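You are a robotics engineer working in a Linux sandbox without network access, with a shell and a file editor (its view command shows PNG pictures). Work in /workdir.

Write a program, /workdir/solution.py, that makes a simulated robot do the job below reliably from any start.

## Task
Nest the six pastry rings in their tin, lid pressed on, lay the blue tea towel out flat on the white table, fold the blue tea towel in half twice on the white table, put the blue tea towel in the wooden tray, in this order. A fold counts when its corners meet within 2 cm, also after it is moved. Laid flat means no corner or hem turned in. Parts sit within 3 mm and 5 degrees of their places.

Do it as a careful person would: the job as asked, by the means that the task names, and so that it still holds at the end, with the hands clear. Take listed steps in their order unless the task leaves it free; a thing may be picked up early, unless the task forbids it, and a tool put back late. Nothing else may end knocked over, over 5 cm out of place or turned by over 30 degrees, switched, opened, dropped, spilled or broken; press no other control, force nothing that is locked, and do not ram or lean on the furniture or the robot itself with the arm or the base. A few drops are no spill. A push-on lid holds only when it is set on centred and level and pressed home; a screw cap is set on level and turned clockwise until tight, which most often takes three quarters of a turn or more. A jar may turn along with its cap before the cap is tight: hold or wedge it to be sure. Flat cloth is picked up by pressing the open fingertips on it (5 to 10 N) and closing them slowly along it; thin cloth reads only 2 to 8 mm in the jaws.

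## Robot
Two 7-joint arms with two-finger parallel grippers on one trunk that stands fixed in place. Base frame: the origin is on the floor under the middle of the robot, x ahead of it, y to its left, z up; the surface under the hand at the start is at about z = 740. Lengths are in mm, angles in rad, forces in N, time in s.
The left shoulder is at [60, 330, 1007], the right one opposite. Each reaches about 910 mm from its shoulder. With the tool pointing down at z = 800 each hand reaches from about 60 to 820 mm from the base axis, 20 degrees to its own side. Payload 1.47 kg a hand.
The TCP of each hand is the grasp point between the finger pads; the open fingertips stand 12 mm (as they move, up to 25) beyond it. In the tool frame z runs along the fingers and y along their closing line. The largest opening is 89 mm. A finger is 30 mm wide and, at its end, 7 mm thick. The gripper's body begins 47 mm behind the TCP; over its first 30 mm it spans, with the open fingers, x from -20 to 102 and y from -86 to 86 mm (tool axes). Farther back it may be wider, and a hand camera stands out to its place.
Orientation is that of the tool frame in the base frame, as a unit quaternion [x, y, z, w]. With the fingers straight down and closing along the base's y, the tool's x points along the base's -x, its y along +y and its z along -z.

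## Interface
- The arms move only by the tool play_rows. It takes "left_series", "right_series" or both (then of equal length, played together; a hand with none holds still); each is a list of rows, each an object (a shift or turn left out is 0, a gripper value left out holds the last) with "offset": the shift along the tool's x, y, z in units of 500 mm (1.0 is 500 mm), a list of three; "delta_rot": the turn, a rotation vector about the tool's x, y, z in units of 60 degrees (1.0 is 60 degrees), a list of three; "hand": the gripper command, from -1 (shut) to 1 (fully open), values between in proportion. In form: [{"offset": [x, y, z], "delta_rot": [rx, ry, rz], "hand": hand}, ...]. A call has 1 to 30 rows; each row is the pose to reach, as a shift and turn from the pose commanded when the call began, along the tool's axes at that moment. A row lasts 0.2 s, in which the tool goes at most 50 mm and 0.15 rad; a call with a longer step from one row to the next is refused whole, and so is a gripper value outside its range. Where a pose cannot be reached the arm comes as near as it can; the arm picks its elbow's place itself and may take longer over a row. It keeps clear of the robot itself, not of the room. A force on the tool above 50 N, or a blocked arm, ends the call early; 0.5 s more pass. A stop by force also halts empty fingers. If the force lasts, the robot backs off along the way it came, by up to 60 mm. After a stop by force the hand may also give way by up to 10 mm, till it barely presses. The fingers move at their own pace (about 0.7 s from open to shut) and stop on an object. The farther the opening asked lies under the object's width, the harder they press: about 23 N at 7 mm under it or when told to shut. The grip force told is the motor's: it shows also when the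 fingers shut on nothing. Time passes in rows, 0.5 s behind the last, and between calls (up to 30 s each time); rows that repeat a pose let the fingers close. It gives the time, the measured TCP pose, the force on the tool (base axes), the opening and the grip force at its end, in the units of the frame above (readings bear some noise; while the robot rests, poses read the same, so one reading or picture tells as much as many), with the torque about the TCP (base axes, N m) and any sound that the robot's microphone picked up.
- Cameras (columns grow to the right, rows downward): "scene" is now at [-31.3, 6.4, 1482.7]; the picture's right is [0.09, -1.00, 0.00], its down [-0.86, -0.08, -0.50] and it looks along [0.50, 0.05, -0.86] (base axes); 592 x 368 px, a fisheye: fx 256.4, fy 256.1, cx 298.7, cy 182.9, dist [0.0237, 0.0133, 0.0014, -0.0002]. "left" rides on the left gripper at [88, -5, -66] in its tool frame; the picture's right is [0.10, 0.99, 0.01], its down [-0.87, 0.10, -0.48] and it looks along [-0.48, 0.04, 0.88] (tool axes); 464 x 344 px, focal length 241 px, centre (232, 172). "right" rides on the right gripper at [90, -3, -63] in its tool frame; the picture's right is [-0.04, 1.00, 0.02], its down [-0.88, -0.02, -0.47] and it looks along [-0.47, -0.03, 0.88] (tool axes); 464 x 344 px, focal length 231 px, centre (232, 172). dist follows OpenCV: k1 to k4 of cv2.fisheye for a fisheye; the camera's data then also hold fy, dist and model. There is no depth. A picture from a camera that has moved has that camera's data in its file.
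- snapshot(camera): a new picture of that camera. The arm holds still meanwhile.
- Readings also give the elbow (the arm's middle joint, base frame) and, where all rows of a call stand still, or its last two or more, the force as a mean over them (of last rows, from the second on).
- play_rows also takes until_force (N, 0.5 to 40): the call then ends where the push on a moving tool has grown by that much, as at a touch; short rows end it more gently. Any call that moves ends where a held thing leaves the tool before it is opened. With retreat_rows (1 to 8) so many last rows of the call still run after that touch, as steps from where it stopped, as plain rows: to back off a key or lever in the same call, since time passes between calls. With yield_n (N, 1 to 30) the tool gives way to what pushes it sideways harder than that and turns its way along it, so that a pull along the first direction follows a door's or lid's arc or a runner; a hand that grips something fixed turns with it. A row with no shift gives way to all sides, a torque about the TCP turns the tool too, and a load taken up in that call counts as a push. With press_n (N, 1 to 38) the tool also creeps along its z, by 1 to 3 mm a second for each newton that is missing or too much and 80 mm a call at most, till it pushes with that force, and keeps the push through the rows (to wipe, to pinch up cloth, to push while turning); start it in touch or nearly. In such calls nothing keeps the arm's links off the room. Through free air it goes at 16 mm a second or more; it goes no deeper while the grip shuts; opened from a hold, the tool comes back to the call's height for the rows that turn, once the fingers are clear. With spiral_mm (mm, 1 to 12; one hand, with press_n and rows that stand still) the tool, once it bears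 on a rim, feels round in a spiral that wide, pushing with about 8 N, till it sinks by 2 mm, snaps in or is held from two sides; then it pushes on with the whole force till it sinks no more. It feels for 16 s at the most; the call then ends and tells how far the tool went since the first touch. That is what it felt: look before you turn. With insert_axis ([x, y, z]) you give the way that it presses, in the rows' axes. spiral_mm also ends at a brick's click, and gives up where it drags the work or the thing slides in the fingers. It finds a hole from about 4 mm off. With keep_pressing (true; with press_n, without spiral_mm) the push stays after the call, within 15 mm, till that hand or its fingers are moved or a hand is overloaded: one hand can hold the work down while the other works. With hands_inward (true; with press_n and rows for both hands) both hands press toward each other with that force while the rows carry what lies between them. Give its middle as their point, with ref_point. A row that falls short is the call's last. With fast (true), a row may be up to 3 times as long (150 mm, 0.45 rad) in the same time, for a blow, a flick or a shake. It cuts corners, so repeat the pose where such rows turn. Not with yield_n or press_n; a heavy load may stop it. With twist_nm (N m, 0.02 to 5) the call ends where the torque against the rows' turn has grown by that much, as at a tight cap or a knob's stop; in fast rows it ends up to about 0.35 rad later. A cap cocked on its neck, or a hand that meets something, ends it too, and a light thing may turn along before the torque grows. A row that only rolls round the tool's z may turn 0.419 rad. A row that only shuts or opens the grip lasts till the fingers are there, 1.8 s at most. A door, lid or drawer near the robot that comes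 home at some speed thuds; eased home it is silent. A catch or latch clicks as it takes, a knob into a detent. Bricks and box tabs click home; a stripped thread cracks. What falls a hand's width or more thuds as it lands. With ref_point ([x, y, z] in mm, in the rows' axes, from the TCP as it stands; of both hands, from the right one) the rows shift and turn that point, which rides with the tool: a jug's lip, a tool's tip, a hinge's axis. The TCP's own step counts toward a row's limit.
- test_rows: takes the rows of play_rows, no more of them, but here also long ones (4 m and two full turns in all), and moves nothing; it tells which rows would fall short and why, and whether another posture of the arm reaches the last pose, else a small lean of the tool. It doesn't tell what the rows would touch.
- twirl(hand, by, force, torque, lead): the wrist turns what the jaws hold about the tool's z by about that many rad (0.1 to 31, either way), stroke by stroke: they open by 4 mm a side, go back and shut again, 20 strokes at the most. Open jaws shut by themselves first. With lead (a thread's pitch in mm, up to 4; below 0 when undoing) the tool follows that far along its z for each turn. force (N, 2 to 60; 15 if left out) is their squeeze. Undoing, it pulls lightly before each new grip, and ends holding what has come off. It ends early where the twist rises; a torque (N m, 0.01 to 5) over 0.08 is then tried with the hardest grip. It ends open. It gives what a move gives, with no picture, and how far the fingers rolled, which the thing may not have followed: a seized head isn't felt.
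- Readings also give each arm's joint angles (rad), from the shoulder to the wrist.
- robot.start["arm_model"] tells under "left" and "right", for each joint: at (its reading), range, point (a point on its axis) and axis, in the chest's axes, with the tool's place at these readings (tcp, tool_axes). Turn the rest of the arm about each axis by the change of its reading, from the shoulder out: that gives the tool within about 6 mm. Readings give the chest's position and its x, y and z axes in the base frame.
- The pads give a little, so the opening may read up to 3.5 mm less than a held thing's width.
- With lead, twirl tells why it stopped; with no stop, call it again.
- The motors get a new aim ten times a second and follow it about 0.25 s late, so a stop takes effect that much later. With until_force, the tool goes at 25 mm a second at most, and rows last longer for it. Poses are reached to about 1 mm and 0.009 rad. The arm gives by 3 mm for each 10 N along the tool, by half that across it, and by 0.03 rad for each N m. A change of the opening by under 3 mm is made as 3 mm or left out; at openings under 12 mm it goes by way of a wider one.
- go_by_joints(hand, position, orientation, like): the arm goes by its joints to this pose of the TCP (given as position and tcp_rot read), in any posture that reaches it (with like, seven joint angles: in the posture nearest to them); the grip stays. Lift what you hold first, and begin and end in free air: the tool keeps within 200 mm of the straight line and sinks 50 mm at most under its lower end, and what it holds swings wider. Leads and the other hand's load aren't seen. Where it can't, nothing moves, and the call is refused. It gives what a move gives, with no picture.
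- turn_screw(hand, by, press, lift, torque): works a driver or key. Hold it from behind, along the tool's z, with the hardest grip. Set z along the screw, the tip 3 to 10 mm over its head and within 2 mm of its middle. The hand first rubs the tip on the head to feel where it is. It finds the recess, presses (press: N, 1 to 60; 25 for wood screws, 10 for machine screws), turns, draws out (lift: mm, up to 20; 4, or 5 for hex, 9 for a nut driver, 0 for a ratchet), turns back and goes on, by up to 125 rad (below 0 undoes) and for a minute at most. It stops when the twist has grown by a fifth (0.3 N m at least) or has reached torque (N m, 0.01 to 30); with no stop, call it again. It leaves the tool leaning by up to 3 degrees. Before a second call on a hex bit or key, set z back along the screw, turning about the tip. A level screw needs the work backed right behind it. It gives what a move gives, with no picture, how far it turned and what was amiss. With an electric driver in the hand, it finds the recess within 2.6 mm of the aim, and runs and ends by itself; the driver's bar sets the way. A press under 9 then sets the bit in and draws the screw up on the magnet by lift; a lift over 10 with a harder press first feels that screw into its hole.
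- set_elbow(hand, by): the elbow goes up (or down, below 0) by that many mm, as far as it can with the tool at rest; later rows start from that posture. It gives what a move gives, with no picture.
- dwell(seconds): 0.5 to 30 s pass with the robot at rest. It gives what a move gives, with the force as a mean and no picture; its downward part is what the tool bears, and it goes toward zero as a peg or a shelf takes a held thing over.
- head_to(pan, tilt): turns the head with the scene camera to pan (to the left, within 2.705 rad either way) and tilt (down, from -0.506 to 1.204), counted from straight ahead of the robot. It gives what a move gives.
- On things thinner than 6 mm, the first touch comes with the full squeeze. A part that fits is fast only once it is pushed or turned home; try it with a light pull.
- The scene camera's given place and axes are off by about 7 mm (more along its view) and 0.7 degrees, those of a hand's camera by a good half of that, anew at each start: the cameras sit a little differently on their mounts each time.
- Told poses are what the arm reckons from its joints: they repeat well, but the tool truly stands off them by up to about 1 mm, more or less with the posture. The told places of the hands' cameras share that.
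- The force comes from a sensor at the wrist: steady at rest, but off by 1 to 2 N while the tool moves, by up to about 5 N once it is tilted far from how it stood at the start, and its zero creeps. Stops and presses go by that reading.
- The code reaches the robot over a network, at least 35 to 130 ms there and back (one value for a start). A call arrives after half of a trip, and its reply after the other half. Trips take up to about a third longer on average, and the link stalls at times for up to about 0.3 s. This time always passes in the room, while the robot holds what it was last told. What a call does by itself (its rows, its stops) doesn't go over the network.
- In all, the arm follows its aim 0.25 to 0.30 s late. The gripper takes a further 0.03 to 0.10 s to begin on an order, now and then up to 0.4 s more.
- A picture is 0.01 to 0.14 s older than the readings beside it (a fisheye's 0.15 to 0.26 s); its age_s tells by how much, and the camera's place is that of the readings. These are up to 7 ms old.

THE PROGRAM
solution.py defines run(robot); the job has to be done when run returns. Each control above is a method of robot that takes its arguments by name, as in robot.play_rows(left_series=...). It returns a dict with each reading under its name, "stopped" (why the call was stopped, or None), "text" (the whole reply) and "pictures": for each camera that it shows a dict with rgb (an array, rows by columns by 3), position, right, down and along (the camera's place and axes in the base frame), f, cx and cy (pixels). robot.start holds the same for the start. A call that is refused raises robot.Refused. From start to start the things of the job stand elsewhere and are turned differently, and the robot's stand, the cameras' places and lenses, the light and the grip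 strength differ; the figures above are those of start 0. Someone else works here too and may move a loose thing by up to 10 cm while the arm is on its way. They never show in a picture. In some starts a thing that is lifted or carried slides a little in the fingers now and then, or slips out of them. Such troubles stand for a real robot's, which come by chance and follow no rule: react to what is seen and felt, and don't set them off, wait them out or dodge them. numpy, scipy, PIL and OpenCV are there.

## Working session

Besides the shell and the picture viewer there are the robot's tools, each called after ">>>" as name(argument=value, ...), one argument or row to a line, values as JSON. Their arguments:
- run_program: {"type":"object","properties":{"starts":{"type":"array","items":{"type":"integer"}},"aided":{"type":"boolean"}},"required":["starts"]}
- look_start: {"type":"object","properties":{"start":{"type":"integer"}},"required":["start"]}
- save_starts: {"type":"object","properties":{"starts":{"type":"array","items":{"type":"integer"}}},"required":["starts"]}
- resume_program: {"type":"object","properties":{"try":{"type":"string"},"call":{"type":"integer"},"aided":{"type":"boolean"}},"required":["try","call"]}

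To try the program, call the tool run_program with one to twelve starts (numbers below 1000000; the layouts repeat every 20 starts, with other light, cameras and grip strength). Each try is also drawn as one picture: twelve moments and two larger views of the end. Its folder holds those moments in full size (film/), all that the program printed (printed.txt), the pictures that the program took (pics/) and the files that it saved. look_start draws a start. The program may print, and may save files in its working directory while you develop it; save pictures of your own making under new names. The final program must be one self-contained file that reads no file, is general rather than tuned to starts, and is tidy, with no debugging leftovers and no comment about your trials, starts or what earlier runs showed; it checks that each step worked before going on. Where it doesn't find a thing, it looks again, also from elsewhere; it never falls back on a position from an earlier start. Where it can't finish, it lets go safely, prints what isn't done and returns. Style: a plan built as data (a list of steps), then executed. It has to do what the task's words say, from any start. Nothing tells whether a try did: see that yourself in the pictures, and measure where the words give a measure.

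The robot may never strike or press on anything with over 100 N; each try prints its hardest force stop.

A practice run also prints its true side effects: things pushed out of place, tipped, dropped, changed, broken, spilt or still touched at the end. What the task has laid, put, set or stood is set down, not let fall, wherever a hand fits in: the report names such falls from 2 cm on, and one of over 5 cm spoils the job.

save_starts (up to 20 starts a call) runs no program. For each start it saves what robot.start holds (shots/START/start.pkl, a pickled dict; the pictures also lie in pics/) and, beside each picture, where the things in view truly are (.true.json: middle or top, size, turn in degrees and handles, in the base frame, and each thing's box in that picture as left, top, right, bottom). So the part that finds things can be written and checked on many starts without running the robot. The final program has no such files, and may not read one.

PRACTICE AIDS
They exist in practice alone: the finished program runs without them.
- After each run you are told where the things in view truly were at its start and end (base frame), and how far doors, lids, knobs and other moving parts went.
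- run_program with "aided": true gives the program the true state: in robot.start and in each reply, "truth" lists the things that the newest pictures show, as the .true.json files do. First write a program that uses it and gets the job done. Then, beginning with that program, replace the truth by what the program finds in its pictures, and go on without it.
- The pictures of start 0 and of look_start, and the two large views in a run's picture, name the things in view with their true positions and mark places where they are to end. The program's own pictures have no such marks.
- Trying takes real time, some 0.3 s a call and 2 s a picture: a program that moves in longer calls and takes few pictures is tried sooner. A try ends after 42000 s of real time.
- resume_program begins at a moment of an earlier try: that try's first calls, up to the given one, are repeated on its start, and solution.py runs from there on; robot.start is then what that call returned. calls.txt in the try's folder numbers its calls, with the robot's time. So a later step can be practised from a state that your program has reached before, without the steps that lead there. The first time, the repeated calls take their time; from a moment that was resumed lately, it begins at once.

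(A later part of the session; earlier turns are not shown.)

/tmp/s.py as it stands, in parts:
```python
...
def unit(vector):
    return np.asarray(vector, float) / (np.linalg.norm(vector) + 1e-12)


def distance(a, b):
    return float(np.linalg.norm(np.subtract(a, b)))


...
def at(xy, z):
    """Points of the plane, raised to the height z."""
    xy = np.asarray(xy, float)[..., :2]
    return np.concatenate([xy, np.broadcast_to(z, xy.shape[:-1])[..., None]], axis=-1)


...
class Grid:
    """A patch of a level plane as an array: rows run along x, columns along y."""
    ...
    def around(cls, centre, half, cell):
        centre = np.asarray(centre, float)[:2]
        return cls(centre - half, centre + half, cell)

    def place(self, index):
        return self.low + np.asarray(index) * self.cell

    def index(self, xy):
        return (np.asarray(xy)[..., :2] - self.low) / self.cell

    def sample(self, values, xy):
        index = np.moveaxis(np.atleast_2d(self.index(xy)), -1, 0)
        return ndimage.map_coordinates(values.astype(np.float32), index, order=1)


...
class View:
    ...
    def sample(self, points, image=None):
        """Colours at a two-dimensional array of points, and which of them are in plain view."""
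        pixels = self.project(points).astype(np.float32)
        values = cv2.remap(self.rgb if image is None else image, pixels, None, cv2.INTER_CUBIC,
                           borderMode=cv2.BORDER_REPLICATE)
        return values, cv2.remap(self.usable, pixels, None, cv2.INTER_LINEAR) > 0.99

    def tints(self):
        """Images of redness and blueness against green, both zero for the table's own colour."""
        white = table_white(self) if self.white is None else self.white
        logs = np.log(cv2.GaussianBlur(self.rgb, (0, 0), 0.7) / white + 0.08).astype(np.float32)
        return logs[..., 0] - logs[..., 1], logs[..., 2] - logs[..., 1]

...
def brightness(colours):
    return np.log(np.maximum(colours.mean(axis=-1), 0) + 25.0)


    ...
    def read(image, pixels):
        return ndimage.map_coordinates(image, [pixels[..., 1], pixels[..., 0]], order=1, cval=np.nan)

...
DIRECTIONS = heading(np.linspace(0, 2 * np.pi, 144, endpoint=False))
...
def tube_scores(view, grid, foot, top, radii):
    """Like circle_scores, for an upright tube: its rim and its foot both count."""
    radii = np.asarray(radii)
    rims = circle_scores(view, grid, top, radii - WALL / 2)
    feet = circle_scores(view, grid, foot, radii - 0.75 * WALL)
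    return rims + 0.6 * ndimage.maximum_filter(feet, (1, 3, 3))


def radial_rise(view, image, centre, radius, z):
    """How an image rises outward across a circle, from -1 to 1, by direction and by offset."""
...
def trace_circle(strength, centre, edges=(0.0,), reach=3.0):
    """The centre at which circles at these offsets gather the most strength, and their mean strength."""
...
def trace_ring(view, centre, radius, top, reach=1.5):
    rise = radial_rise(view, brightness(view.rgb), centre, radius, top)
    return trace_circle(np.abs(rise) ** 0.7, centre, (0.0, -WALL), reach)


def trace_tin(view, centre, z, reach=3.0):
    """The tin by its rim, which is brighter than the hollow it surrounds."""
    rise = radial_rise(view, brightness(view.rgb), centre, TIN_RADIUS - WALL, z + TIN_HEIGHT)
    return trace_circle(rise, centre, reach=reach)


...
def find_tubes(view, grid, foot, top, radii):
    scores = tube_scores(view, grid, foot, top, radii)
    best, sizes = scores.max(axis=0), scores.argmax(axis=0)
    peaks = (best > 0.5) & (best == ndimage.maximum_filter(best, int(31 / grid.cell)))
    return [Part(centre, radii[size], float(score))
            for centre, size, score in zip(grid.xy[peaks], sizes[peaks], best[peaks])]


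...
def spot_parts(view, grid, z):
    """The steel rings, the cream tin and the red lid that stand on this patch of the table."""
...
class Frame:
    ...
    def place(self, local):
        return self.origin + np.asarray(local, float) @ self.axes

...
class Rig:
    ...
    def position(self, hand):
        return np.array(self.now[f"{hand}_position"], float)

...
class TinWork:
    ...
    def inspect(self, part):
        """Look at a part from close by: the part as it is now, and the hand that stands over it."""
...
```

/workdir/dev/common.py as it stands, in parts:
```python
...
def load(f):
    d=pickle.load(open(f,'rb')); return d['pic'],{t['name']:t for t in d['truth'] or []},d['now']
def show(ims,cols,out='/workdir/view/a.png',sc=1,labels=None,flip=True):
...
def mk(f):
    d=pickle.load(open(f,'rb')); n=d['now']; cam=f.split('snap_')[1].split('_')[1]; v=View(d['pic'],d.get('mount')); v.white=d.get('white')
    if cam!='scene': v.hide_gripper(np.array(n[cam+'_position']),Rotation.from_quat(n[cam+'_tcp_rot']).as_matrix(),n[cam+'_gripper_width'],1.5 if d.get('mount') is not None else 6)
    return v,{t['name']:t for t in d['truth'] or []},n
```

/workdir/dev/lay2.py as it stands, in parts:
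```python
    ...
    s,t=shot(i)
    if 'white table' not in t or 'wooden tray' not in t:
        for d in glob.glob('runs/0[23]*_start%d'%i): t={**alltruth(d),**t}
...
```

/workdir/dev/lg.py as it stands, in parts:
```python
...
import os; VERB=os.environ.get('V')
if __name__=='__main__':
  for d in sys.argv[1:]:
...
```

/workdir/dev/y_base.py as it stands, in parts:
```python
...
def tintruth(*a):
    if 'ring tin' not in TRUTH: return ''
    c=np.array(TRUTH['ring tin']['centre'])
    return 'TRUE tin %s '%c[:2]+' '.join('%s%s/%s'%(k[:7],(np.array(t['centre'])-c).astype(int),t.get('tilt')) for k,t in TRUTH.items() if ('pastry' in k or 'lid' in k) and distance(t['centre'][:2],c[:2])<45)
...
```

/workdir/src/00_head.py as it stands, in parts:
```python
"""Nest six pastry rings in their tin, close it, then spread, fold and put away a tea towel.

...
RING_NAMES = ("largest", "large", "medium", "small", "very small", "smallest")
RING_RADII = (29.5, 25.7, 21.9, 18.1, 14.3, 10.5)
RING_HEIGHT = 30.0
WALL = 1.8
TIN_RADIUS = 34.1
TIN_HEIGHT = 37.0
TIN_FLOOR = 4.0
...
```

```bash
cd /workdir && sed -n '128,160p;222,240p;385,402p' runs/075_start63/log.txt | cut -c1-260; echo ......; grep -n -E "inspect|< note" runs/075_start63/log.txt | awk -F: '$1>473 && $1<560' | cut -c1-250;  sed -n '548,558p' runs/075_start63/log.txt | cut -c1-200
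```

```text
  #97 play 3  t=148 real 1.4    ('l', [394.2, -164.7, 827.4], [0.0, -0.2, -0.3], 50.8)
< pick (., left, Part([393.9, -165.2] r26 1.14)) -> None 
  #98 play 15  t=152 real 5.3    ('l', [529.3, 215.4, 826.1], [0.1, 0.0, 0.3], 50.8)
  #99 snap 30 left
  #100 play 7  t=154 real 3.1    ('l', [526.2, 64.5, 826.9], [0.1, 0.3, -0.1], 50.8)
  #101 play 12 {'until_force': 3} t=155 real 1.4 stopped in row 4 (left hand): the held thing left the tool; th   ('l', [524.9, 64.9, 813.4], [0.1, 0.3, -0.3], 44.0)
  #102 play 1  t=156 real 0.7    ('l', [525.2, 65.1, 813.6], [0.3, 0.0, 0.0], 64.0)
  #103 play 2  t=157 real 0.7    ('l', [524.4, 66.0, 873.5], [0.5, 0.4, -0.3], 64.0)
< set_down (., left, Part([526.2, 64.5] r26 1.14)) -> None 
STUCK the tin was no longer in its place
STEP nest the large ring call 103 min 3
  #104 play 6  t=159 real 1.4    ('l', [528.0, 200.8, 851.7], [0.1, 0.2, -0.2], 88.8)
  #105 snap 31 left
  #106 play 3  t=160 real 1.0    ('l', [541.9, 226.0, 851.5], [0.3, 0.2, 0.0], 88.8)
  #107 snap 32 left
  #108 play 3  t=162 real 1.0    ('l', [540.4, 227.1, 852.1], [0.0, 0.2, -0.2], 88.8)
  #109 snap 33 left
< inspect (., Part([527.5, 165.3] r34 1.66)) -> (Part([540.1, 192.3] r30 1.17), left) 
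  #110 play 3  t=163 real 1.0    ('l', [540.4, 226.9, 852.1], [0.1, 0.3, -0.2], 88.8)
  #111 snap 34 left
< inspect (., Part([540.1, 192.3] r30 1.17)) -> (Part([540.2, 192.2] r30 1.19), left) 
  #112 play 12  t=166 real 2.3    ('l', [250.8, 482.0, 1077.9], [0.0, 0.5, -0.6], 88.8) ('r', [250.5, -479.7, 1080.4], [0.5, 0.1, 0.0], 88.8)
  #113 play 13  t=170 real 2.3    ('l', [360.7, 335.1, 938.0], [0.3, 0.2, -0.2], 88.8) ('r', [383.4, -10.6, 937.0], [0.3, -0.3, -0.1], 88.8)
  #114 snap 35 left
  #115 snap 36 right
  #116 play 5  t=172 real 1.3    ('l', [372.3, 185.1, 938.3], [0.1, -0.1, -0.4], 88.8) ('r', [404.0, -162.9, 938.0], [0.4, -0.2, 0.0], 88.8)
  #117 snap 37 left
  #118 snap 38 right
  #119 play 5  t=174 real 1.2    ('l', [384.2, 35.8, 939.5], [-0.1, 0.0, -0.3], 88.8) ('r', [418.0, -311.3, 938.0], [0.7, -0.4, -0.1], 88.8)
  #120 snap 39 left
  #121 snap 40 right
  #122 play 5  t=175 real 1.2    ('l', [535.3, 50.0, 937.8], [0.1, 0.6, 0.0], 88.8) ('r', [564.0, -297.3, 937.7], [0.4, -0.3, 0.0], 88.8)
  #123 snap 41 left
  #180 play 16  t=245 real 4.9    ('r', [255.2, -483.7, 1079.2], [0.7, 0.2, -0.2], 88.8)
  #181 play 6  t=247 real 1.7    ('l', [542.0, 225.0, 851.4], [0.8, 0.1, -0.1], 88.8)
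  #182 snap 75 left
  #183 play 3  t=248 real 0.9    ('l', [541.0, 226.4, 851.4], [0.3, 0.0, -0.5], 88.8)
  #184 snap 76 left
< inspect (., Part([541.0, 190.6] r34 1.43)) -> (Part([540.2, 191.7] r30 1.18), left) 
STUCK a part was not found
STEP nest the large ring call 184 min 4
  #185 play 3  t=250 real 1.0    ('l', [541.2, 226.2, 851.8], [0.3, 0.2, -0.4], 88.8)
  #186 snap 77 left
< inspect (., Part([540.2, 191.7] r30 1.18)) -> (Part([540.1, 191.8] r30 1.17), left) 
  #187 play 12  t=253 real 2.3    ('l', [251.1, 480.8, 1076.9], [-0.1, 0.0, -0.3], 88.8) ('r', [249.8, -480.5, 1080.2], [0.5, 0.0, -0.3], 88.8)
  #188 go_b 0 {'hand': 'left', 'position': [251.1, 480.8, 1076.9]} t=255 real 1.3    ('l', [250.7, 480.6, 1076.8], [0.1, 0.0, -0.3], 88.8)
  #189 play 13  t=258 real 2.4    ('l', [361.0, 334.8, 939.9], [0.2, 0.5, -0.1], 88.8) ('r', [383.6, -10.8, 937.4], [0.2, -0.3, -0.2], 88.8)
  #190 snap 78 left
  #191 snap 79 right
  #192 play 5  t=260 real 1.4    ('l', [372.4, 186.1, 939.0], [-0.1, 0.2, -0.2], 88.8) ('r', [404.4, -162.5, 937.6], [0.9, -0.2, -0.3], 88.8)
  #193 snap 80 left
  #194 snap 81 right
  #326 snap 157 right
  #327 play 5  t=415 real 1.7    ('l', [572.6, 200.8, 938.5], [-0.2, 0.3, -0.6], 88.8) ('r', [599.2, -146.5, 937.3], [0.3, 0.3, 0.4], 88.8)
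  #328 snap 158 left
  #329 snap 159 right
  #330 play 5  t=417 real 1.6    ('l', [560.3, 354.5, 935.6], [0.5, 0.3, -0.5], 88.8) ('r', [585.4, 2.9, 937.4], [0.1, 0.0, 0.2], 88.8)
  #331 snap 160 left
  #332 snap 161 right
< note (., {left:(., ., ., ., ., .), right:(., ., ., ., ., .)}) -> None (738.24, Frame([298.0, 0.0] 4.8), Frame([575.4, -453.5] 3.8), (Part([541.6, 189.8] r34 1.46), Part([428.0, 102.8] r37 1.35), Part([511.0, 60.4] r26 1.30), Part([417.8, -43.0] r22 1.19), Pa
  #333 play 16  t=426 real 6.1    ('r', [255.4, -482.4, 1078.3], [0.2, 0.2, 0.4], 88.8)
  #334 play 6  t=428 real 1.7    ('l', [542.1, 223.5, 853.3], [0.2, 0.6, -0.7], 88.8)
  #335 snap 162 left
< inspect (., Part([541.6, 189.8] r34 1.46)) -> (Part([541.2, 190.2] r34 1.56), left) 
  #336 play 4  t=429 real 1.4    ('l', [541.5, 239.4, 833.9], [0.3, 0.1, -0.2], 88.8)
  #337 snap 163 left
< trace_nested (., [541.3, 190.5], 29.50, 742.24) -> ([541.0, 189.3], 0.54) 
< trace_nested (., [541.3, 190.5], 25.70, 742.24) -> ([539.4, 193.0], 0.19) 
< measure_nested (., 25.70) -> False (Part([541.3, 190.5] r34 1.56), [0.5, 0.1])TRUE tin [540. 191.] largest[ 0 -1  0]/0
  #338 play 6  t=431 real 1.4    ('l', [501.9, 92.5, 854.2], [0.3, 0.5, -0.1], 88.8)
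......
480:< inspect (., Part([347.8, 232.8] r14 1.12)) -> (None, None) 
485:< inspect (., Part([306.9, -261.4] r14 0.79)) -> (None, None) 
489:< inspect (., Part([643.1, 36.6] r10 0.97)) -> (Part([645.0, 37.1] r10 1.05), left) 
492:< inspect (., Part([530.0, -71.3] r10 0.77)) -> (None, None) 
512:< note (., {left:(., ., ., ., ., .), right:(., ., ., ., ., .)}) -> None (738.24, Frame([298.0, 0.0] 4.8), Frame([575.4, -453.5] 3.8), (Part([427.6, 103.3] r37 1.55), Part([540.8, 190.6] r34 1.51), Part([348.0, 233.2] r14 1.25), Part([642.7, 36.5]
520:< inspect (., Part([348.0, 233.2] r14 1.25)) -> (None, None) 
523:< inspect (., Part([642.7, 36.5] r10 0.97)) -> (Part([645.1, 37.1] r10 1.01), left) 
526:< inspect (., Part([525.1, -74.9] r10 0.68)) -> (None, None) 
547:< note (., {left:(., ., ., ., ., .), right:(., ., ., ., ., .)}) -> None (738.24, Frame([298.0, 0.0] 4.8), Frame([575.4, -453.5] 3.8), (Part([428.3, 104.0] r37 1.47), Part([541.3, 190.7] r34 1.43), Part([349.2, 230.6] r14 1.23), Part([643.1, 36.7]
553:< inspect (., Part([349.2, 230.6] r14 1.23)) -> (Part([347.8, 234.2] r14 1.07), left) 
  #447 play 17  t=576 real 4.9    ('r', [253.1, -486.0, 1077.9], [0.7, 0.4, -0.1], 88.8)
  #448 go_b 0 {'hand': 'right', 'position': [253.1, -486.0, 1077.9]} t=578 real 1.6    ('r', [252.8, -486.3, 1077.9], [0.3, 0.6, -0.1], 88.8)
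  #449 play 30  t=584 real 5.1    ('l', [356.8, 197.6, 853.5], [0.4, 0.6, 0.1], 88.8)
  #450 play 1  t=585 real 0.6    ('l', [356.7, 197.7, 852.4], [0.5, -0.1, -0.4], 88.8)
  #451 snap 209 left
< inspect (., Part([349.2, 230.6] r14 1.23)) -> (Part([347.8, 234.2] r14 1.07), left) 
  #452 play 4  t=587 real 1.3    ('l', [346.9, 234.1, 809.4], [0.5, -0.1, -0.4], 41.6)
  #453 play 5 {'until_force': 6} t=588 real 1.3    ('l', [346.7, 234.5, 784.3], [0.4, 0.3, -0.1], 41.6)
  #454 play 1  t=589 real 1.2    ('l', [346.7, 234.5, 784.4], [0.4, 0.3, -0.1], 28.4)
  #455 play 3  t=590 real 2.0 stopped in row 3 (left hand): the held thing left the tool; th   ('l', [346.9, 234.7, 829.3], [0.0, 0.3, -0.7], 20.4)
STUCK a part was not in the grip
```

```bash
cd /workdir && cat src/20_view.py src/30_circles.py
```

```text
# ---------------------------------------------------------------- pictures


class View:
    """A picture with its camera; `error` is the mount's shift and turn in the camera's axes."""

    def __init__(self, picture, error=None):
        self.picture = picture
        self.rgb = picture["rgb"].astype(np.float32)
        self.usable = np.ones(self.rgb.shape[:2], np.float32)
        self.white = None
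        self.correct(np.zeros(6) if error is None else error)

    def correct(self, error):
        told = np.array([self.picture[axis] for axis in ("right", "down", "along")], float)
        self.position = np.asarray(self.picture["position"], float) + error[:3] @ told
        self.axes = turn(error[3:]) @ told

    def project(self, points):
        picture = self.picture
        x, y, z = np.moveaxis((points - self.position) @ self.axes.T, -1, 0)
        if picture.get("model") == "fisheye":
            off_axis = np.hypot(x, y) + 1e-9
            angle = np.arctan2(off_axis, z)
            scale = angle * np.polyval([*picture["dist"][::-1], 1.0], angle ** 2) / off_axis
        else:
            scale = 1.0 / np.maximum(z, 1.0)
        return np.stack([picture["cx"] + picture["f"] * scale * x,
                         picture["cy"] + picture.get("fy", picture["f"]) * scale * y], axis=-1)

    def rays(self, pixels):
        picture = self.picture
        focal = [picture["f"], picture.get("fy", picture["f"])]
        flat = (np.asarray(pixels, float) - [picture["cx"], picture["cy"]]) / focal
        if picture.get("model") == "fisheye":
            angle = bent = np.linalg.norm(flat, axis=-1, keepdims=True) + 1e-9
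            for _ in range(6):
                angle = bent / np.polyval([*picture["dist"][::-1], 1.0], angle ** 2)
            flat = flat * np.tan(np.minimum(angle, 1.5)) / bent
        rays = at(flat, 1.0) @ self.axes
        return rays / np.linalg.norm(rays, axis=-1, keepdims=True)

    def on_plane(self, pixels, z):
        rays = self.rays(pixels)
        return self.position[:2] + rays[..., :2] * (z - self.position[2]) / rays[..., 2:]

    def sample(self, points, image=None):
        """Colours at a two-dimensional array of points, and which of them are in plain view."""
        pixels = self.project(points).astype(np.float32)
        values = cv2.remap(self.rgb if image is None else image, pixels, None, cv2.INTER_CUBIC,
                           borderMode=cv2.BORDER_REPLICATE)
        return values, cv2.remap(self.usable, pixels, None, cv2.INTER_LINEAR) > 0.99

    def tints(self):
        """Images of redness and blueness against green, both zero for the table's own colour."""
        white = table_white(self) if self.white is None else self.white
        logs = np.log(cv2.GaussianBlur(self.rgb, (0, 0), 0.7) / white + 0.08).astype(np.float32)
        return logs[..., 0] - logs[..., 1], logs[..., 2] - logs[..., 1]

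    def hide_gripper(self, tcp, axes, opening, margin):
        inner, tip = opening / 2, fingertip(opening)
        boxes = [((-15, 15), (inner, inner + 8), (-40, tip)),
                 ((-16, 16), (inner, inner + 13), (-40, tip - 11)),
                 ((-20, 20), (inner, inner + 36), (-70, tip - 50)),
                 ((-20, 22), (0, 86), (-70, -44))]
        for xs, ys, zs in boxes:
            spans = [(low - margin, high + margin) for low, high in (xs, ys, zs)]
            corners = np.stack(np.meshgrid(*spans), axis=-1).reshape(-1, 3)
            for side in (1, -1):
                pixels = self.project(tcp + (corners * [1, side, 1]) @ axes.T)
                cv2.fillConvexPoly(self.usable, cv2.convexHull(pixels.astype(np.int32)), 0)


def brightness(colours):
    return np.log(np.maximum(colours.mean(axis=-1), 0) + 25.0)


def table_white(view):
    """The table's colour: that of the picture's bright, even parts."""
    light = ndimage.gaussian_filter(brightness(view.rgb), 1.5)
    even = (ndimage.maximum_filter(light, 15) - ndimage.minimum_filter(light, 15) < 0.1) & (view.usable > 0)
    even &= light > np.percentile(light, 40)
    return np.median(view.rgb[even if even.sum() > 200 else light >= np.percentile(light, 90)], axis=0)


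def largest_patch(mask):
    labels, count = ndimage.label(mask)
    return labels == 1 + np.bincount(labels.ravel())[1:].argmax() if count else mask


# ---------------------------------------------------------------- round things in pictures

DIRECTIONS = heading(np.linspace(0, 2 * np.pi, 144, endpoint=False))
OFFSETS = np.linspace(-8, 8, 161)


@dataclass(eq=False)
class Part:
    """A ring, the tin or the lid, as a picture shows it; the radius tells which."""
    centre: np.ndarray
    radius: float
    score: float


def circle_scores(view, grid, z, radii):
    """For each radius, a map of how well the picture's edges follow a level circle there."""
    colours, seen = view.sample(at(grid.xy, z))
    pixel = (view.position[2] - z) / view.picture["f"]
    light = ndimage.gaussian_filter(brightness(colours), 0.6 * pixel / grid.cell)
    along_x, along_y = np.gradient(light)
    slope = along_x + 1j * along_y
    grain = 2.5 * np.median(np.abs(slope[seen])) if seen.any() else 1.0
    edges = (slope ** 2 / (np.abs(slope) ** 2 + grain ** 2 + 1e-9) * seen).astype(np.complex64)
    half = int(max(radii) / grid.cell) + 6
    span = np.arange(-half, half + 1) * grid.cell
    offset = span[:, None] + 1j * span[None, :]
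    scores = []
    for radius in radii:
        weight = np.exp(-0.5 * ((np.abs(offset) - radius) / np.hypot(0.5, 0.6 * pixel)) ** 2)
        kernel = (weight / weight.sum() * np.exp(-2j * np.angle(offset))).astype(np.complex64)
        scores.append(signal.fftconvolve(edges, kernel, mode="same").real)
    return np.array(scores)


def tube_scores(view, grid, foot, top, radii):
    """Like circle_scores, for an upright tube: its rim and its foot both count."""
    radii = np.asarray(radii)
    rims = circle_scores(view, grid, top, radii - WALL / 2)
    feet = circle_scores(view, grid, foot, radii - 0.75 * WALL)
    return rims + 0.6 * ndimage.maximum_filter(feet, (1, 3, 3))


def radial_rise(view, image, centre, radius, z):
    """How an image rises outward across a circle, from -1 to 1, by direction and by offset."""
    points = centre + DIRECTIONS[:, None] * (radius + OFFSETS)[:, None]
    values, seen = view.sample(at(points, z), image)
    rise = ndimage.gaussian_filter(values, (1.5, 2.5), order=(0, 1), mode=("wrap", "nearest")) * seen
    near = np.abs(rise[:, np.abs(OFFSETS) < 5])
    return rise / (near.max(axis=1, keepdims=True) + 3 * np.median(near) + 1e-9)


def trace_circle(strength, centre, edges=(0.0,), reach=3.0):
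    """The centre at which circles at these offsets gather the most strength, and their mean strength."""
    best = np.zeros(2)
    for span in (reach, reach / 8):
        shifts = Grid.around(best, span, span / 10).xy.reshape(-1, 2)
        offsets = (shifts @ DIRECTIONS.T)[:, None] + np.array(edges)[:, None]
        columns = np.rint(np.interp(offsets, OFFSETS, np.arange(len(OFFSETS)))).astype(int)
        scores = strength[np.arange(len(DIRECTIONS)), columns].mean(axis=(1, 2))
        best = shifts[scores.argmax()]
    return centre + best, float(scores.max())


def trace_ring(view, centre, radius, top, reach=1.5):
    rise = radial_rise(view, brightness(view.rgb), centre, radius, top)
    return trace_circle(np.abs(rise) ** 0.7, centre, (0.0, -WALL), reach)


def trace_tin(view, centre, z, reach=3.0):
    """The tin by its rim, which is brighter than the hollow it surrounds."""
    rise = radial_rise(view, brightness(view.rgb), centre, TIN_RADIUS - WALL, z + TIN_HEIGHT)
    return trace_circle(rise, centre, reach=reach)


def trace_nested(view, centre, radius, floor):
    """The innermost ring in the tin, by its bluish top and by its wall against the dark floor."""
    logs = np.log(view.rgb + 25)
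    steel = logs[..., 2] - 0.5 * logs[..., 0]
    far_side = DIRECTIONS @ unit(centre - view.position[:2]) > 0.2
    for reach in (min(6.0, TIN_RADIUS - WALL - radius), 1.5):
        inner, outer = (radial_rise(view, steel, centre, edge, floor + RING_HEIGHT) for edge in (radius - WALL, radius))
        foot = radial_rise(view, brightness(view.rgb), centre, radius - WALL, floor) * far_side[:, None]
        centre, score = trace_circle(np.minimum(inner, -outer) / 2 + (inner - outer) / 4 + foot, centre, reach=reach)
    return centre, score


def find_lid(view, grid, z):
    """The red lid, lying at the height z, by its outline."""
    red, _ = view.tints()
    redness, seen = view.sample(at(grid.xy, z + LID_HEIGHT / 2), red)
    depth = ndimage.distance_transform_edt(np.pad((redness > 0.35) & seen, 1))[1:-1, 1:-1] * grid.cell
    centre, score = grid.place(np.unravel_index(depth.argmax(), depth.shape)), 0.0
    if depth.max() > 0.7 * LID_RADIUS:
        far_side = DIRECTIONS @ (centre - view.position[:2]) + LID_RADIUS > 0
        for reach in (5.0, 2.0):
            rise = radial_rise(view, -red, centre, LID_RADIUS, z + LID_HEIGHT * far_side[:, None])
            centre, score = trace_circle(rise, centre, reach=reach)
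    return Part(centre, LID_RADIUS, 2 * score)


def find_tubes(view, grid, foot, top, radii):
    scores = tube_scores(view, grid, foot, top, radii)
    best, sizes = scores.max(axis=0), scores.argmax(axis=0)
    peaks = (best > 0.5) & (best == ndimage.maximum_filter(best, int(31 / grid.cell)))
    return [Part(centre, radii[size], float(score))
            for centre, size, score in zip(grid.xy[peaks], sizes[peaks], best[peaks])]


def distinct(parts):
    """Of sightings that overlap, the clearest."""
    kept = []
    for part in sorted(parts, key=lambda part: -part.score):
        if all(distance(part.centre, other.centre) > 0.8 * (part.radius + other.radius) for other in kept):
            kept.append(part)
    return kept


def spot_parts(view, grid, z):
    """The steel rings, the cream tin and the red lid that stand on this patch of the table."""
    red, blue = view.tints()

    def off_colour(part, top, expected):
        band = at(part.centre + (part.radius - np.arange(0.5, 6))[:, None, None] * DIRECTIONS, top)
        return max(distance([view.sample(band, image)[0].mean() for image in (red, blue)], expected) - 0.08, 0)

    rings = find_tubes(view, grid, z, z + RING_HEIGHT, RING_RADII)
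    tins = find_tubes(view, grid, z + TIN_FLOOR, z + TIN_HEIGHT, [TIN_RADIUS])
    for ring in rings:
        ring.centre = trace_ring(view, ring.centre, ring.radius, z + RING_HEIGHT)[0]
        ring.score -= 2.5 * off_colour(ring, z + RING_HEIGHT, (-0.02, 0.02))
    for tin in tins:
        tin.centre, rim = trace_tin(view, tin.centre, z)
        tin.score += rim - 0.3 - 4 * off_colour(tin, z + TIN_HEIGHT, (0.04, -0.12))
    return distinct([part for part in rings + tins + [find_lid(view, grid, z)] if part.score > 0.65])
```

```bash
cd /workdir && sed -n '473,481p;513,520p' runs/075_start63/log.txt | cut -c1-200; ls dev | tr '\n' ' '; cat dev/t26.py | head -30; python3 -c "
import pickle;d=pickle.load(open('runs/075_start63/snap_033_left_inspect.pkl','rb'));print(d.keys())"; grep -m3 -n "calibrate" runs/075_start63/log.txt | cut -c1-300
```

```text
STEP nest the very small ring call 381 min 9
  #382 play 7  t=490 real 1.6    ('l', [347.0, 268.0, 850.4], [0.7, 0.5, -0.3], 88.8)
  #383 snap 174 left
  #384 play 3  t=491 real 1.0    ('l', [346.6, 263.4, 850.6], [0.3, 0.4, -0.3], 88.8)
  #385 snap 175 left
  #386 play 3  t=493 real 0.9    ('l', [348.0, 267.9, 850.4], [0.3, 0.0, -0.4], 88.8)
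  #387 snap 176 left
< inspect (., Part([347.8, 232.8] r14 1.12)) -> (None, None) 
  #388 play 10  t=495 real 2.0    ('l', [247.8, 483.5, 1074.5], [0.7, 0.3, -0.2], 88.8)
  #416 play 15  t=536 real 5.2    ('r', [254.6, -482.5, 1078.5], [0.8, 0.0, 0.2], 88.8)
  #417 play 7  t=538 real 2.0    ('l', [348.2, 268.2, 853.7], [0.3, 0.2, -0.2], 88.8)
  #418 snap 192 left
  #419 play 3  t=540 real 1.0    ('l', [348.0, 263.2, 854.0], [0.6, 0.6, -0.5], 88.8)
  #420 snap 193 left
  #421 play 3  t=541 real 1.0    ('l', [347.9, 267.5, 854.1], [0.5, 0.5, -0.2], 88.8)
  #422 snap 194 left
< inspect (., Part([348.0, 233.2] r14 1.25)) -> (None, None) 
base0.py base1.py common.py crop.py ed.py geo.py hv.py lanes.py lay.py lay2.py lg.py lg.sh lim.py mk.sh mkres.sh mkx.sh mont.py mos.py overview.py par.py pinches.py pm.py t1.py t10.py t11.py t11b.py t12.py t2.py t20.py t21.py t22.py t23.py t24.py t25.py t26.py t27.py t3.py t4.py t5.py t6.py t7.py t8.py t9.py t_cal.py t_cal2.py t_coarse.py t_mount.py top.py tv.py x1.py x10.py x11.py x11h.py x12.py x13.py x13h.py x14.py x15.py x15h.py x16.py x17.py x18.py x19.py x2.py x3.py x4.py x5.py x5h.py x6.py x7.py x8.py x9.py x_base.py y1.py y2.py y3.py y4.py y5.py y6.py y_base.py yr.py z1.py z10.py z11.py z12.py z13.py z14.py z15.py z16.py z17.py z18.py z19.py z2.py z20.py z21.py z22.py z23.py z24.py z25.py z3.py z4.py z5.py z6.py z7.py z8.py z9.py import ast,os
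exec(open('/workdir/dev/common.py').read())
ims=[];lab=[]
for a in sys.argv[1:]:
    r,n=a.split(':'); d='runs/'+r.replace('_','_start'); fs=[glob.glob(d+'/snap_%03d*'%(int(n)-k))[0] for k in (1,0)]
    s=ast.literal_eval([l for l in open(d+'/log.txt') if l.startswith('STATE')][0].split(' ',2)[2]); tab=Frame(np.array(s['table'][0]),s['table'][1]); z=s['z']
    tray=Frame(np.array(s['tray'][0]),s['tray'][1]); left=tab.local(s['tin'])[1]-37; right=tab.local(tray.place(rectangle(TRAY_SIZE)))[:,1].max()
    lane=Frame(tab.place((0,max((left+right)/2,left-220))),tab.yaw)
    V=[mk(f)[0] for f in fs]; g=Grid.around(lane.place((250,0)),380,1.5); bd=outline(towel_mask(V,g,z+3,tab),g)
    G=Grid((-30,-260),(float(os.environ.get('D',380)),260),1.1); P=at(lane.place(G.xy),z+3); A,B=[v.sample(P)[0] for v in V]
    im=np.where((G.xy[...,1]>0)[...,None],A,B).clip(0,255).astype(np.uint8).copy()
    for p in G.index(lane.local(bd))[::2]: cv2.circle(im,(int(p[1]),int(p[0])),1,(255,0,0),-1)
    if 'open_out' in fs[0] or 'lay_flat' in fs[0]:
        T={h:farthest_tip(bd,(1,SIDE[h])@lane.axes) for h in HANDS}
        print(a,'span %d'%distance(T['left'].place,T['right'].place),[(lane.local(t.place).round().tolist(),round(t.angle,2),int(min(distance(t.place,s['tin'])-37,(np.abs(tray.local(t.place))-[150,115]).max()))) for t in T.values()])
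    ims.append(im); lab.append(a)
show(ims,int(os.environ.get('C',3)),labels=lab)
dict_keys(['pic', 'truth', 'mount', 'white', 'now'])
14:< calibrate (.) -> None (740.00, Frame([290.0, 0.0] 5.5), Frame([575.4, -453.5] 3.8), ())
```

```bash
cd /workdir && cat dev/common.py; cat > dev/t28.py <<'E'
exec(open('/workdir/dev/common.py').read())
ims=[];lab=[]
z=738.24
for n,c in ((33,(540,191)),(34,(540,191)),(162,(541,190)),(174,(348,233)),(175,(348,233)),(176,(348,233))):
    f=glob.glob('runs/075_start63/snap_%03d*'%n)[0]; v=mk(f)[0]; g=Grid.around(c,150,0.7)
    print(n,[(p.centre.round(1).tolist(),p.radius,round(p.score,2)) for p in spot_parts(v,g,z)])
    red,blue=v.tints()
    for t in find_tubes(v,g,z+TIN_FLOOR,z+TIN_HEIGHT,[TIN_RADIUS]):
        cc,rim=trace_tin(v,t.centre,z); band=at(cc+(t.radius-np.arange(0.5,6))[:,None,None]*DIRECTIONS,z+37)
        print('   tin',t.centre,round(t.score,2),cc.round(1),round(rim,2),[round(float(v.sample(band,i)[0].mean()),3) for i in (red,blue)])
    ims.append(v.rgb.clip(0,255).astype(np.uint8)); lab.append(str(n))
show(ims,3,labels=lab)
E
python3 dev/t28.py
```

```text
import sys,glob,pickle,json,time
for _f in sorted(glob.glob('/workdir/src/*.py')): exec(compile(open(_f).read(),_f,'exec'))
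def shot(i):
    s=pickle.load(open(f'/workdir/shots/{i}/start.pkl','rb')); th={}
    for c in ('scene','left','right'):
        for t in json.load(open(f'/workdir/shots/{i}/pics/000_{c}.true.json'))['things']: th[t['name']]=t
    return s,th
def load(f):
    d=pickle.load(open(f,'rb')); return d['pic'],{t['name']:t for t in d['truth'] or []},d['now']
def show(ims,cols,out='/workdir/view/a.png',sc=1,labels=None,flip=True):
    o=[]
    for k,im in enumerate(ims):
        im=np.clip(im,0,255).astype(np.uint8)
        if im.ndim==2: im=np.dstack([im]*3)
        if flip: im=im[::-1,::-1]
        im=cv2.resize(np.ascontiguousarray(im[:,:,::-1]),None,fx=sc,fy=sc,interpolation=cv2.INTER_AREA if sc<1 else cv2.INTER_CUBIC)
        if labels is not None: cv2.putText(im,str(labels[k]),(4,14),0,0.45,(0,255,255),1)
        o.append(im)
    H=max(i.shape[0] for i in o);W=max(i.shape[1] for i in o)
    o=[cv2.copyMakeBorder(i,0,H-i.shape[0],0,W-i.shape[1],0) for i in o]
    while len(o)%cols: o.append(np.zeros_like(o[0]))
    cv2.imwrite(out,np.vstack([np.hstack(o[j:j+cols]) for j in range(0,len(o),cols)]))
def alltruth(d):
    t={}
    for f in sorted(glob.glob(d+'/snap*.pkl'))[:13][::-1]: t.update(load(f)[1])
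    return t
def mk(f):
    d=pickle.load(open(f,'rb')); n=d['now']; cam=f.split('snap_')[1].split('_')[1]; v=View(d['pic'],d.get('mount')); v.white=d.get('white')
    if cam!='scene': v.hide_gripper(np.array(n[cam+'_position']),Rotation.from_quat(n[cam+'_tcp_rot']).as_matrix(),n[cam+'_gripper_width'],1.5 if d.get('mount') is not None else 6)
    return v,{t['name']:t for t in d['truth'] or []},n
33 [([540.1, 192.3], 29.5, 1.18), ([404.1, 196.6], 18.1, 0.75)]
   tin [541.9 183.8] 1.19 [539.5 186.5] 0.14 [0.044, -0.06]
34 [([540.2, 192.2], 29.5, 1.17), ([404.2, 196.6], 18.1, 0.74)]
   tin [539.8 183.8] 1.19 [539.7 186.6] 0.14 [0.045, -0.06]
162 [([540.7, 191.6], 29.5, 1.16), ([404.6, 195.8], 18.1, 0.75)]
   tin [540.8 182.8] 1.2 [540.  185.6] 0.11 [0.045, -0.061]
174 [([347.5, 228.1], 18.1, 1.08)]
175 [([348.2, 232.4], 14.3, 1.12)]
176 [([348.5, 228.1], 18.1, 1.07)]
```

View /workdir/view/a.png

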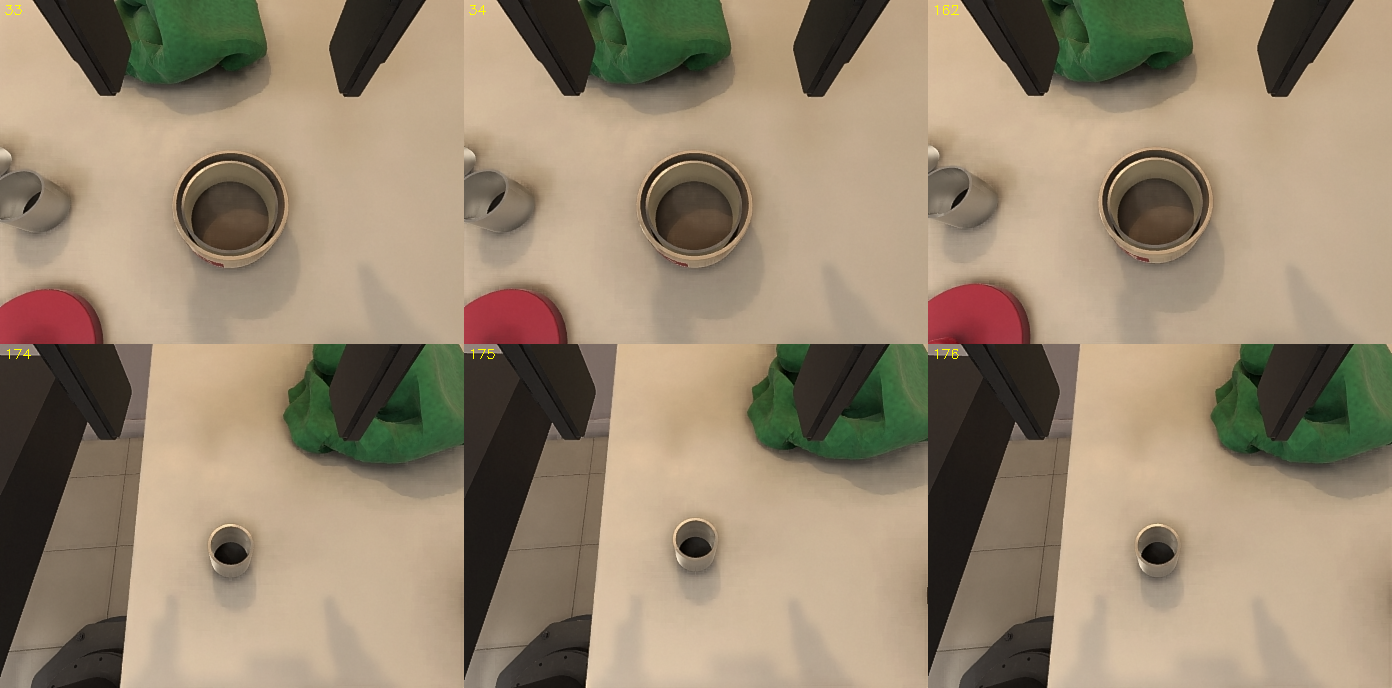

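```bash
cd /workdir && ls runs/*/snap*inspect.pkl | wc -l; ls runs/*/snap*inspect.pkl | cut -d/ -f2 | uniq -c | tr '\n' ' '; cat > dev/t29.py <<'E'
exec(open('/workdir/dev/common.py').read())
from multiprocessing import Pool
RN={n+' pastry ring':r for n,r in zip(RING_NAMES,RING_RADII)}
def one(f):
    d=pickle.load(open(f,'rb'))
    if d.get('mount') is None or not d['truth']: return []
    v,T,now=mk(f); cam=f.split('snap_')[1].split('_')[1]
    if 'white table' not in T: return []
    z=T['white table']['top'][2]; ax=Rotation.from_quat(now[cam+'_tcp_rot']).as_matrix(); c=np.array(now[cam+'_position'][:2])+35*unit(ax[:2,0])
    out=[]; tin=T.get('ring tin')
    for n,r in RN.items():
        if n in T and distance(T[n]['centre'][:2],c)<20 and T[n]['tilt']==0 and not (tin and distance(tin['centre'][:2],c)<40):
            tc=np.array(T[n]['centre'][:2]); g=Grid.around(c,70,0.7); S=tube_scores(v,g,z,z+30,RING_RADII)*(np.linalg.norm(g.xy-tc,axis=-1)<16)
            H=[]
            for k,rr in enumerate(RING_RADII):
                p=g.place(np.unravel_index(S[k].argmax(),g.shape)); q,s=trace_ring(v,p,rr,z+30); H.append((S[k].max(),s,*(q-tc)))
            out.append((f,'ring',RING_RADII.index(r),np.array(H)))
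    if tin and distance(tin['centre'][:2],c)<20:
        tc=np.array(tin['centre'][:2]); g=Grid.around(c,70,0.7)
        for t in find_tubes(v,g,z+TIN_FLOOR,z+TIN_HEIGHT,[TIN_RADIUS]):
            if distance(t.centre,tc)<15:
                a,sa=trace_tin(v,t.centre,z); b,sb=trace_tin(v,trace_tin(v,t.centre,z,7.0)[0],z)
                out.append((f,'tin',t.score,distance(t.centre,tc),distance(a,tc),sa,distance(b,tc),sb))
    return out
if __name__=='__main__':
    R=sum(Pool(2).map(one,sorted(glob.glob('runs/*/snap*inspect.pkl'))),[]); pickle.dump(R,open('/tmp/t29.pkl','wb'))
E
OMP_NUM_THREADS=1 python3 dev/t29.py; python3 - <<'E'
import pickle,numpy as np
R=pickle.load(open('/tmp/t29.pkl','rb')); r=[x for x in R if x[1]=='ring']; print(len(r))
for k in (0,0.5,1,2):
    m=np.array([ (lambda s:s[x[2]]-np.delete(s,x[2]).max())(x[3][:,0]+k*x[3][:,1]) for x in r]); print(k,np.sort(m)[:12].round(2),np.median(m).round(2))
print('trace true',np.percentile([x[3][x[2],1] for x in r],[0,5,50,100]).round(2))
t=np.array([x[2:] for x in R if x[1]=='tin']); print(len(t)); print(t[np.argsort(-t[:,1])][:25].round(2))
E
```

```text
663
      8 028_start1      10 028_start3       8 029_start11       8 029_start13      10 029_start17      16 029_start5      11 029_start6       9 029_start8      14 030_start1       8 030_start11       8 030_start13      12 030_start17      11 033_start10      14 033_start12      29 033_start18      14 033_start2       9 036_start0      10 036_start12      11 036_start18      11 036_start3      14 036_start5       8 036_start7      54 051_start1      12 051_start10      10 051_start11      10 051_start12      11 051_start5       9 051_start8      13 065_start30       8 065_start31      15 065_start32      13 065_start35       8 065_start41      10 065_start43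      15 065_start45       8 065_start47       9 075_start48      16 075_start50      24 075_start51      10 075_start52      18 075_start55       8 075_start61     117 075_start63      12 075_start65 381
0 [-0.06 -0.05 -0.05 -0.04 -0.03 -0.03 -0.01 -0.01 -0.01  0.    0.    0.01] 0.23
0.5 [-0.08 -0.03 -0.01  0.    0.02  0.02  0.04  0.04  0.05  0.06  0.07  0.08] 0.3
1 [-0.12 -0.06 -0.03  0.    0.04  0.04  0.06  0.07  0.1   0.13  0.14  0.14] 0.38
2 [-0.19 -0.12 -0.09 -0.05  0.02  0.03  0.13  0.15  0.15  0.16  0.17  0.2 ] 0.52
trace true [0.36 0.43 0.53 0.68]
135
[[1.16 8.71 8.63 0.1  1.33 0.71]
 [1.14 8.2  5.29 0.11 1.41 0.73]
 [1.15 8.01 5.07 0.13 0.75 0.67]
 [1.15 8.01 5.2  0.11 1.24 0.73]
 [1.17 7.95 5.06 0.12 1.38 0.73]
 [1.15 7.93 4.79 0.13 0.65 0.66]
 [1.16 7.92 4.88 0.11 0.93 0.67]
 [1.17 7.86 5.06 0.13 1.34 0.71]
 [1.16 7.73 5.01 0.12 0.81 0.66]
 [1.14 7.71 4.97 0.12 0.71 0.69]
 [1.18 7.7  4.82 0.12 0.76 0.65]
 [1.16 7.69 4.47 0.13 0.8  0.7 ]
 [1.17 7.6  5.11 0.11 1.26 0.74]
 [1.17 7.6  5.24 0.12 1.33 0.7 ]
 [1.18 7.6  4.64 0.14 0.71 0.65]
 [1.15 7.6  4.74 0.12 0.72 0.67]
 [1.16 7.51 5.08 0.12 0.79 0.68]
 [1.16 7.5  4.45 0.13 0.78 0.71]
 [1.15 7.47 4.86 0.1  0.92 0.69]
 [1.17 7.36 4.95 0.13 0.86 0.68]
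 [1.17 7.3  4.95 0.11 0.78 0.68]
 [1.16 7.24 4.65 0.15 0.71 0.69]
 [1.15 7.24 4.75 0.11 0.5  0.69]
 [1.02 3.01 1.7  0.38 1.61 0.41]
 [1.11 2.73 1.62 0.67 1.62 0.68]]
```

```bash
cd /workdir && cat > dev/t30.py <<'E'
exec(open('/workdir/dev/common.py').read())
R=pickle.load(open('/tmp/t29.pkl','rb')); r=[x for x in R if x[1]=='ring']
m=np.array([(lambda s:s[x[2]]-np.delete(s,x[2]).max())(x[3][:,0]+x[3][:,1]) for x in r]); ims=[];lab=[]
for i in np.argsort(m)[:8]:
    x=r[i]; print(x[0],x[2],round(m[i],2),x[3][max(x[2]-1,0):x[2]+2].round(2).tolist())
    v,T,_=mk(x[0]); c=T[RING_NAMES[x[2]]+' pastry ring']['centre']; g=Grid.around(c,45,0.3); ims.append(v.sample(at(g.xy,c[2]+15))[0]); lab.append(x[0][5:25])
e=np.array([x[3][x[2],2:] for x in r]); print(np.percentile(np.linalg.norm(e,axis=1),[50,90,99,100]))
show(ims,4,labels=lab)
E
python3 dev/t30.py
```

```text
runs/075_start55/snap_027_right_inspect.pkl 0 -0.12 [[0.76, 0.37, 0.44, 0.93], [0.7, 0.32, -2.1, -1.12]]
runs/075_start55/snap_044_right_inspect.pkl 0 -0.06 [[0.8, 0.36, 1.16, 0.96], [0.65, 0.32, -0.69, -1.18]]
runs/075_start55/snap_026_right_inspect.pkl 0 -0.03 [[0.79, 0.38, 0.02, 1.15], [0.65, 0.39, -3.54, 13.23]]
runs/075_start55/snap_043_right_inspect.pkl 0 0.0 [[0.78, 0.39, 0.37, 1.28], [0.62, 0.31, -0.69, -0.2]]
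runs/051_start8/snap_023_right_inspect.pkl 1 0.04 [[0.51, 0.34, 4.37, 2.22], [0.81, 0.39, 1.06, -0.37], [0.77, 0.4, 0.75, 9.09]]
runs/075_start55/snap_028_right_inspect.pkl 0 0.04 [[0.81, 0.38, 0.5, 1.52], [0.66, 0.35, -1.01, -0.89]]
runs/075_start55/snap_061_left_inspect.pkl 5 0.06 [[1.03, 0.45, -0.99, -5.39], [0.98, 0.57, 0.06, -0.97]]
runs/036_start3/snap_038_left_inspect.pkl 5 0.07 [[0.59, 0.37, -0.39, -7.16], [0.56, 0.46, -0.03, -1.23]]
[0.84553562 1.46754808 2.35365031 2.50192049]
```

View /workdir/view/a.png

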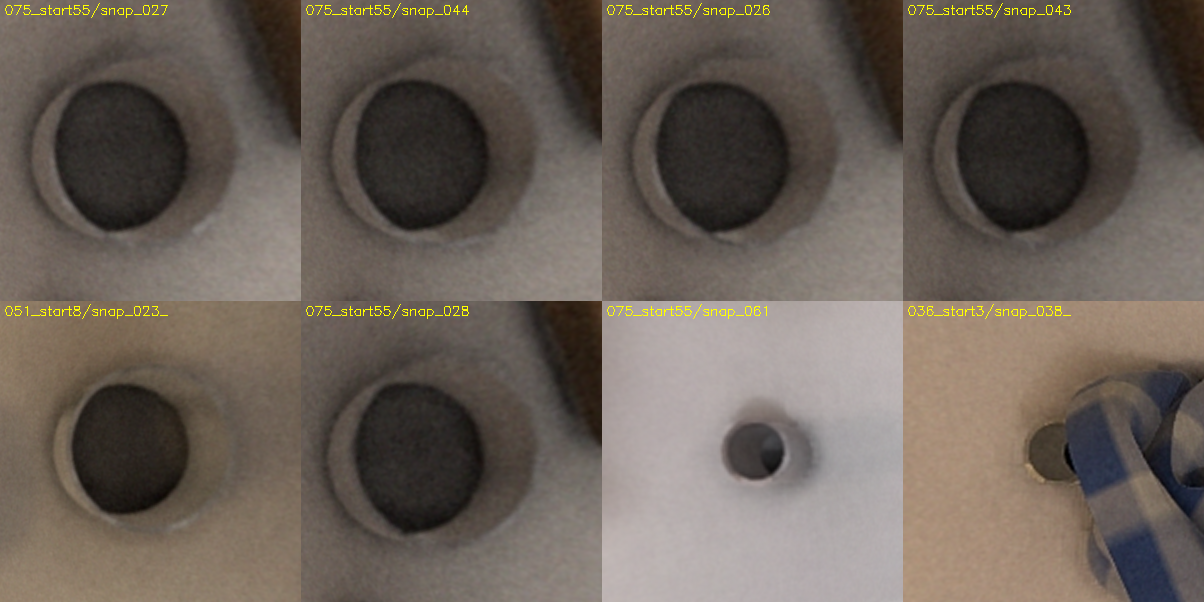

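```bash
cd /workdir && python3 - <<'E'
s=open('dev/t29.py').read()
s=s.replace("H.append((S[k].max(),s,*(q-tc)))","q2,s2=lens(v,q,rr,z); H.append((S[k].max(),s,*(q-tc),s2,*(q2-tc)))")
s=s.replace("def one(f):",'''def lens(view,centre,radius,z):
    far=(DIRECTIONS@(centre-view.position[:2])>0)[:,None]
    return trace_circle(radial_rise(view,brightness(view.rgb),centre,radius-WALL,z+RING_HEIGHT*~far),centre,reach=1.5)
def one(f):''')
open('dev/t29.py','w').write(s)
E
OMP_NUM_THREADS=1 python3 dev/t29.py; python3 - <<'E'
import pickle,numpy as np
R=pickle.load(open('/tmp/t29.pkl','rb')); r=[x for x in R if x[1]=='ring']; print(len(r))
for k,l in ((0,0.5),(0,1),(1,0.3),(1,0.5),(1,1),(2,1)):
    m=np.array([ (lambda s:s[x[2]]-np.delete(s,x[2]).max())(x[3][:,0]+k*x[3][:,1]+l*x[3][:,4]) for x in r]); print(k,l,np.sort(m)[:12].round(2),np.median(m).round(2))
for i in range(6): print(i,'lens true',np.percentile([x[3][x[2],4] for x in r if x[2]==i],[0,5,50,100]).round(2))
E
```

```text
381
0 0.5 [0.01 0.04 0.06 0.13 0.14 0.16 0.16 0.18 0.19 0.19 0.19 0.2 ] 0.43
0 1 [0.04 0.14 0.17 0.26 0.26 0.28 0.31 0.31 0.33 0.36 0.36 0.36] 0.62
1 0.3 [-0.05  0.02  0.04  0.07  0.09  0.12  0.12  0.16  0.18  0.22  0.23  0.24] 0.5
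1 0.5 [-0.01  0.07  0.08  0.1   0.12  0.16  0.16  0.23  0.24  0.28  0.28  0.3 ] 0.57
1 1 [0.1  0.14 0.2  0.2  0.23 0.25 0.28 0.36 0.39 0.42 0.43 0.44] 0.76
2 1 [0.02 0.14 0.14 0.18 0.23 0.26 0.37 0.4  0.41 0.44 0.48 0.5 ] 0.93
0 lens true [0.38 0.4  0.56 0.81]
1 lens true [0.43 0.47 0.56 0.73]
2 lens true [0.48 0.51 0.63 0.77]
3 lens true [0.51 0.54 0.65 0.8 ]
4 lens true [0.49 0.51 0.63 0.75]
5 lens true [0.31 0.46 0.65 0.77]
```

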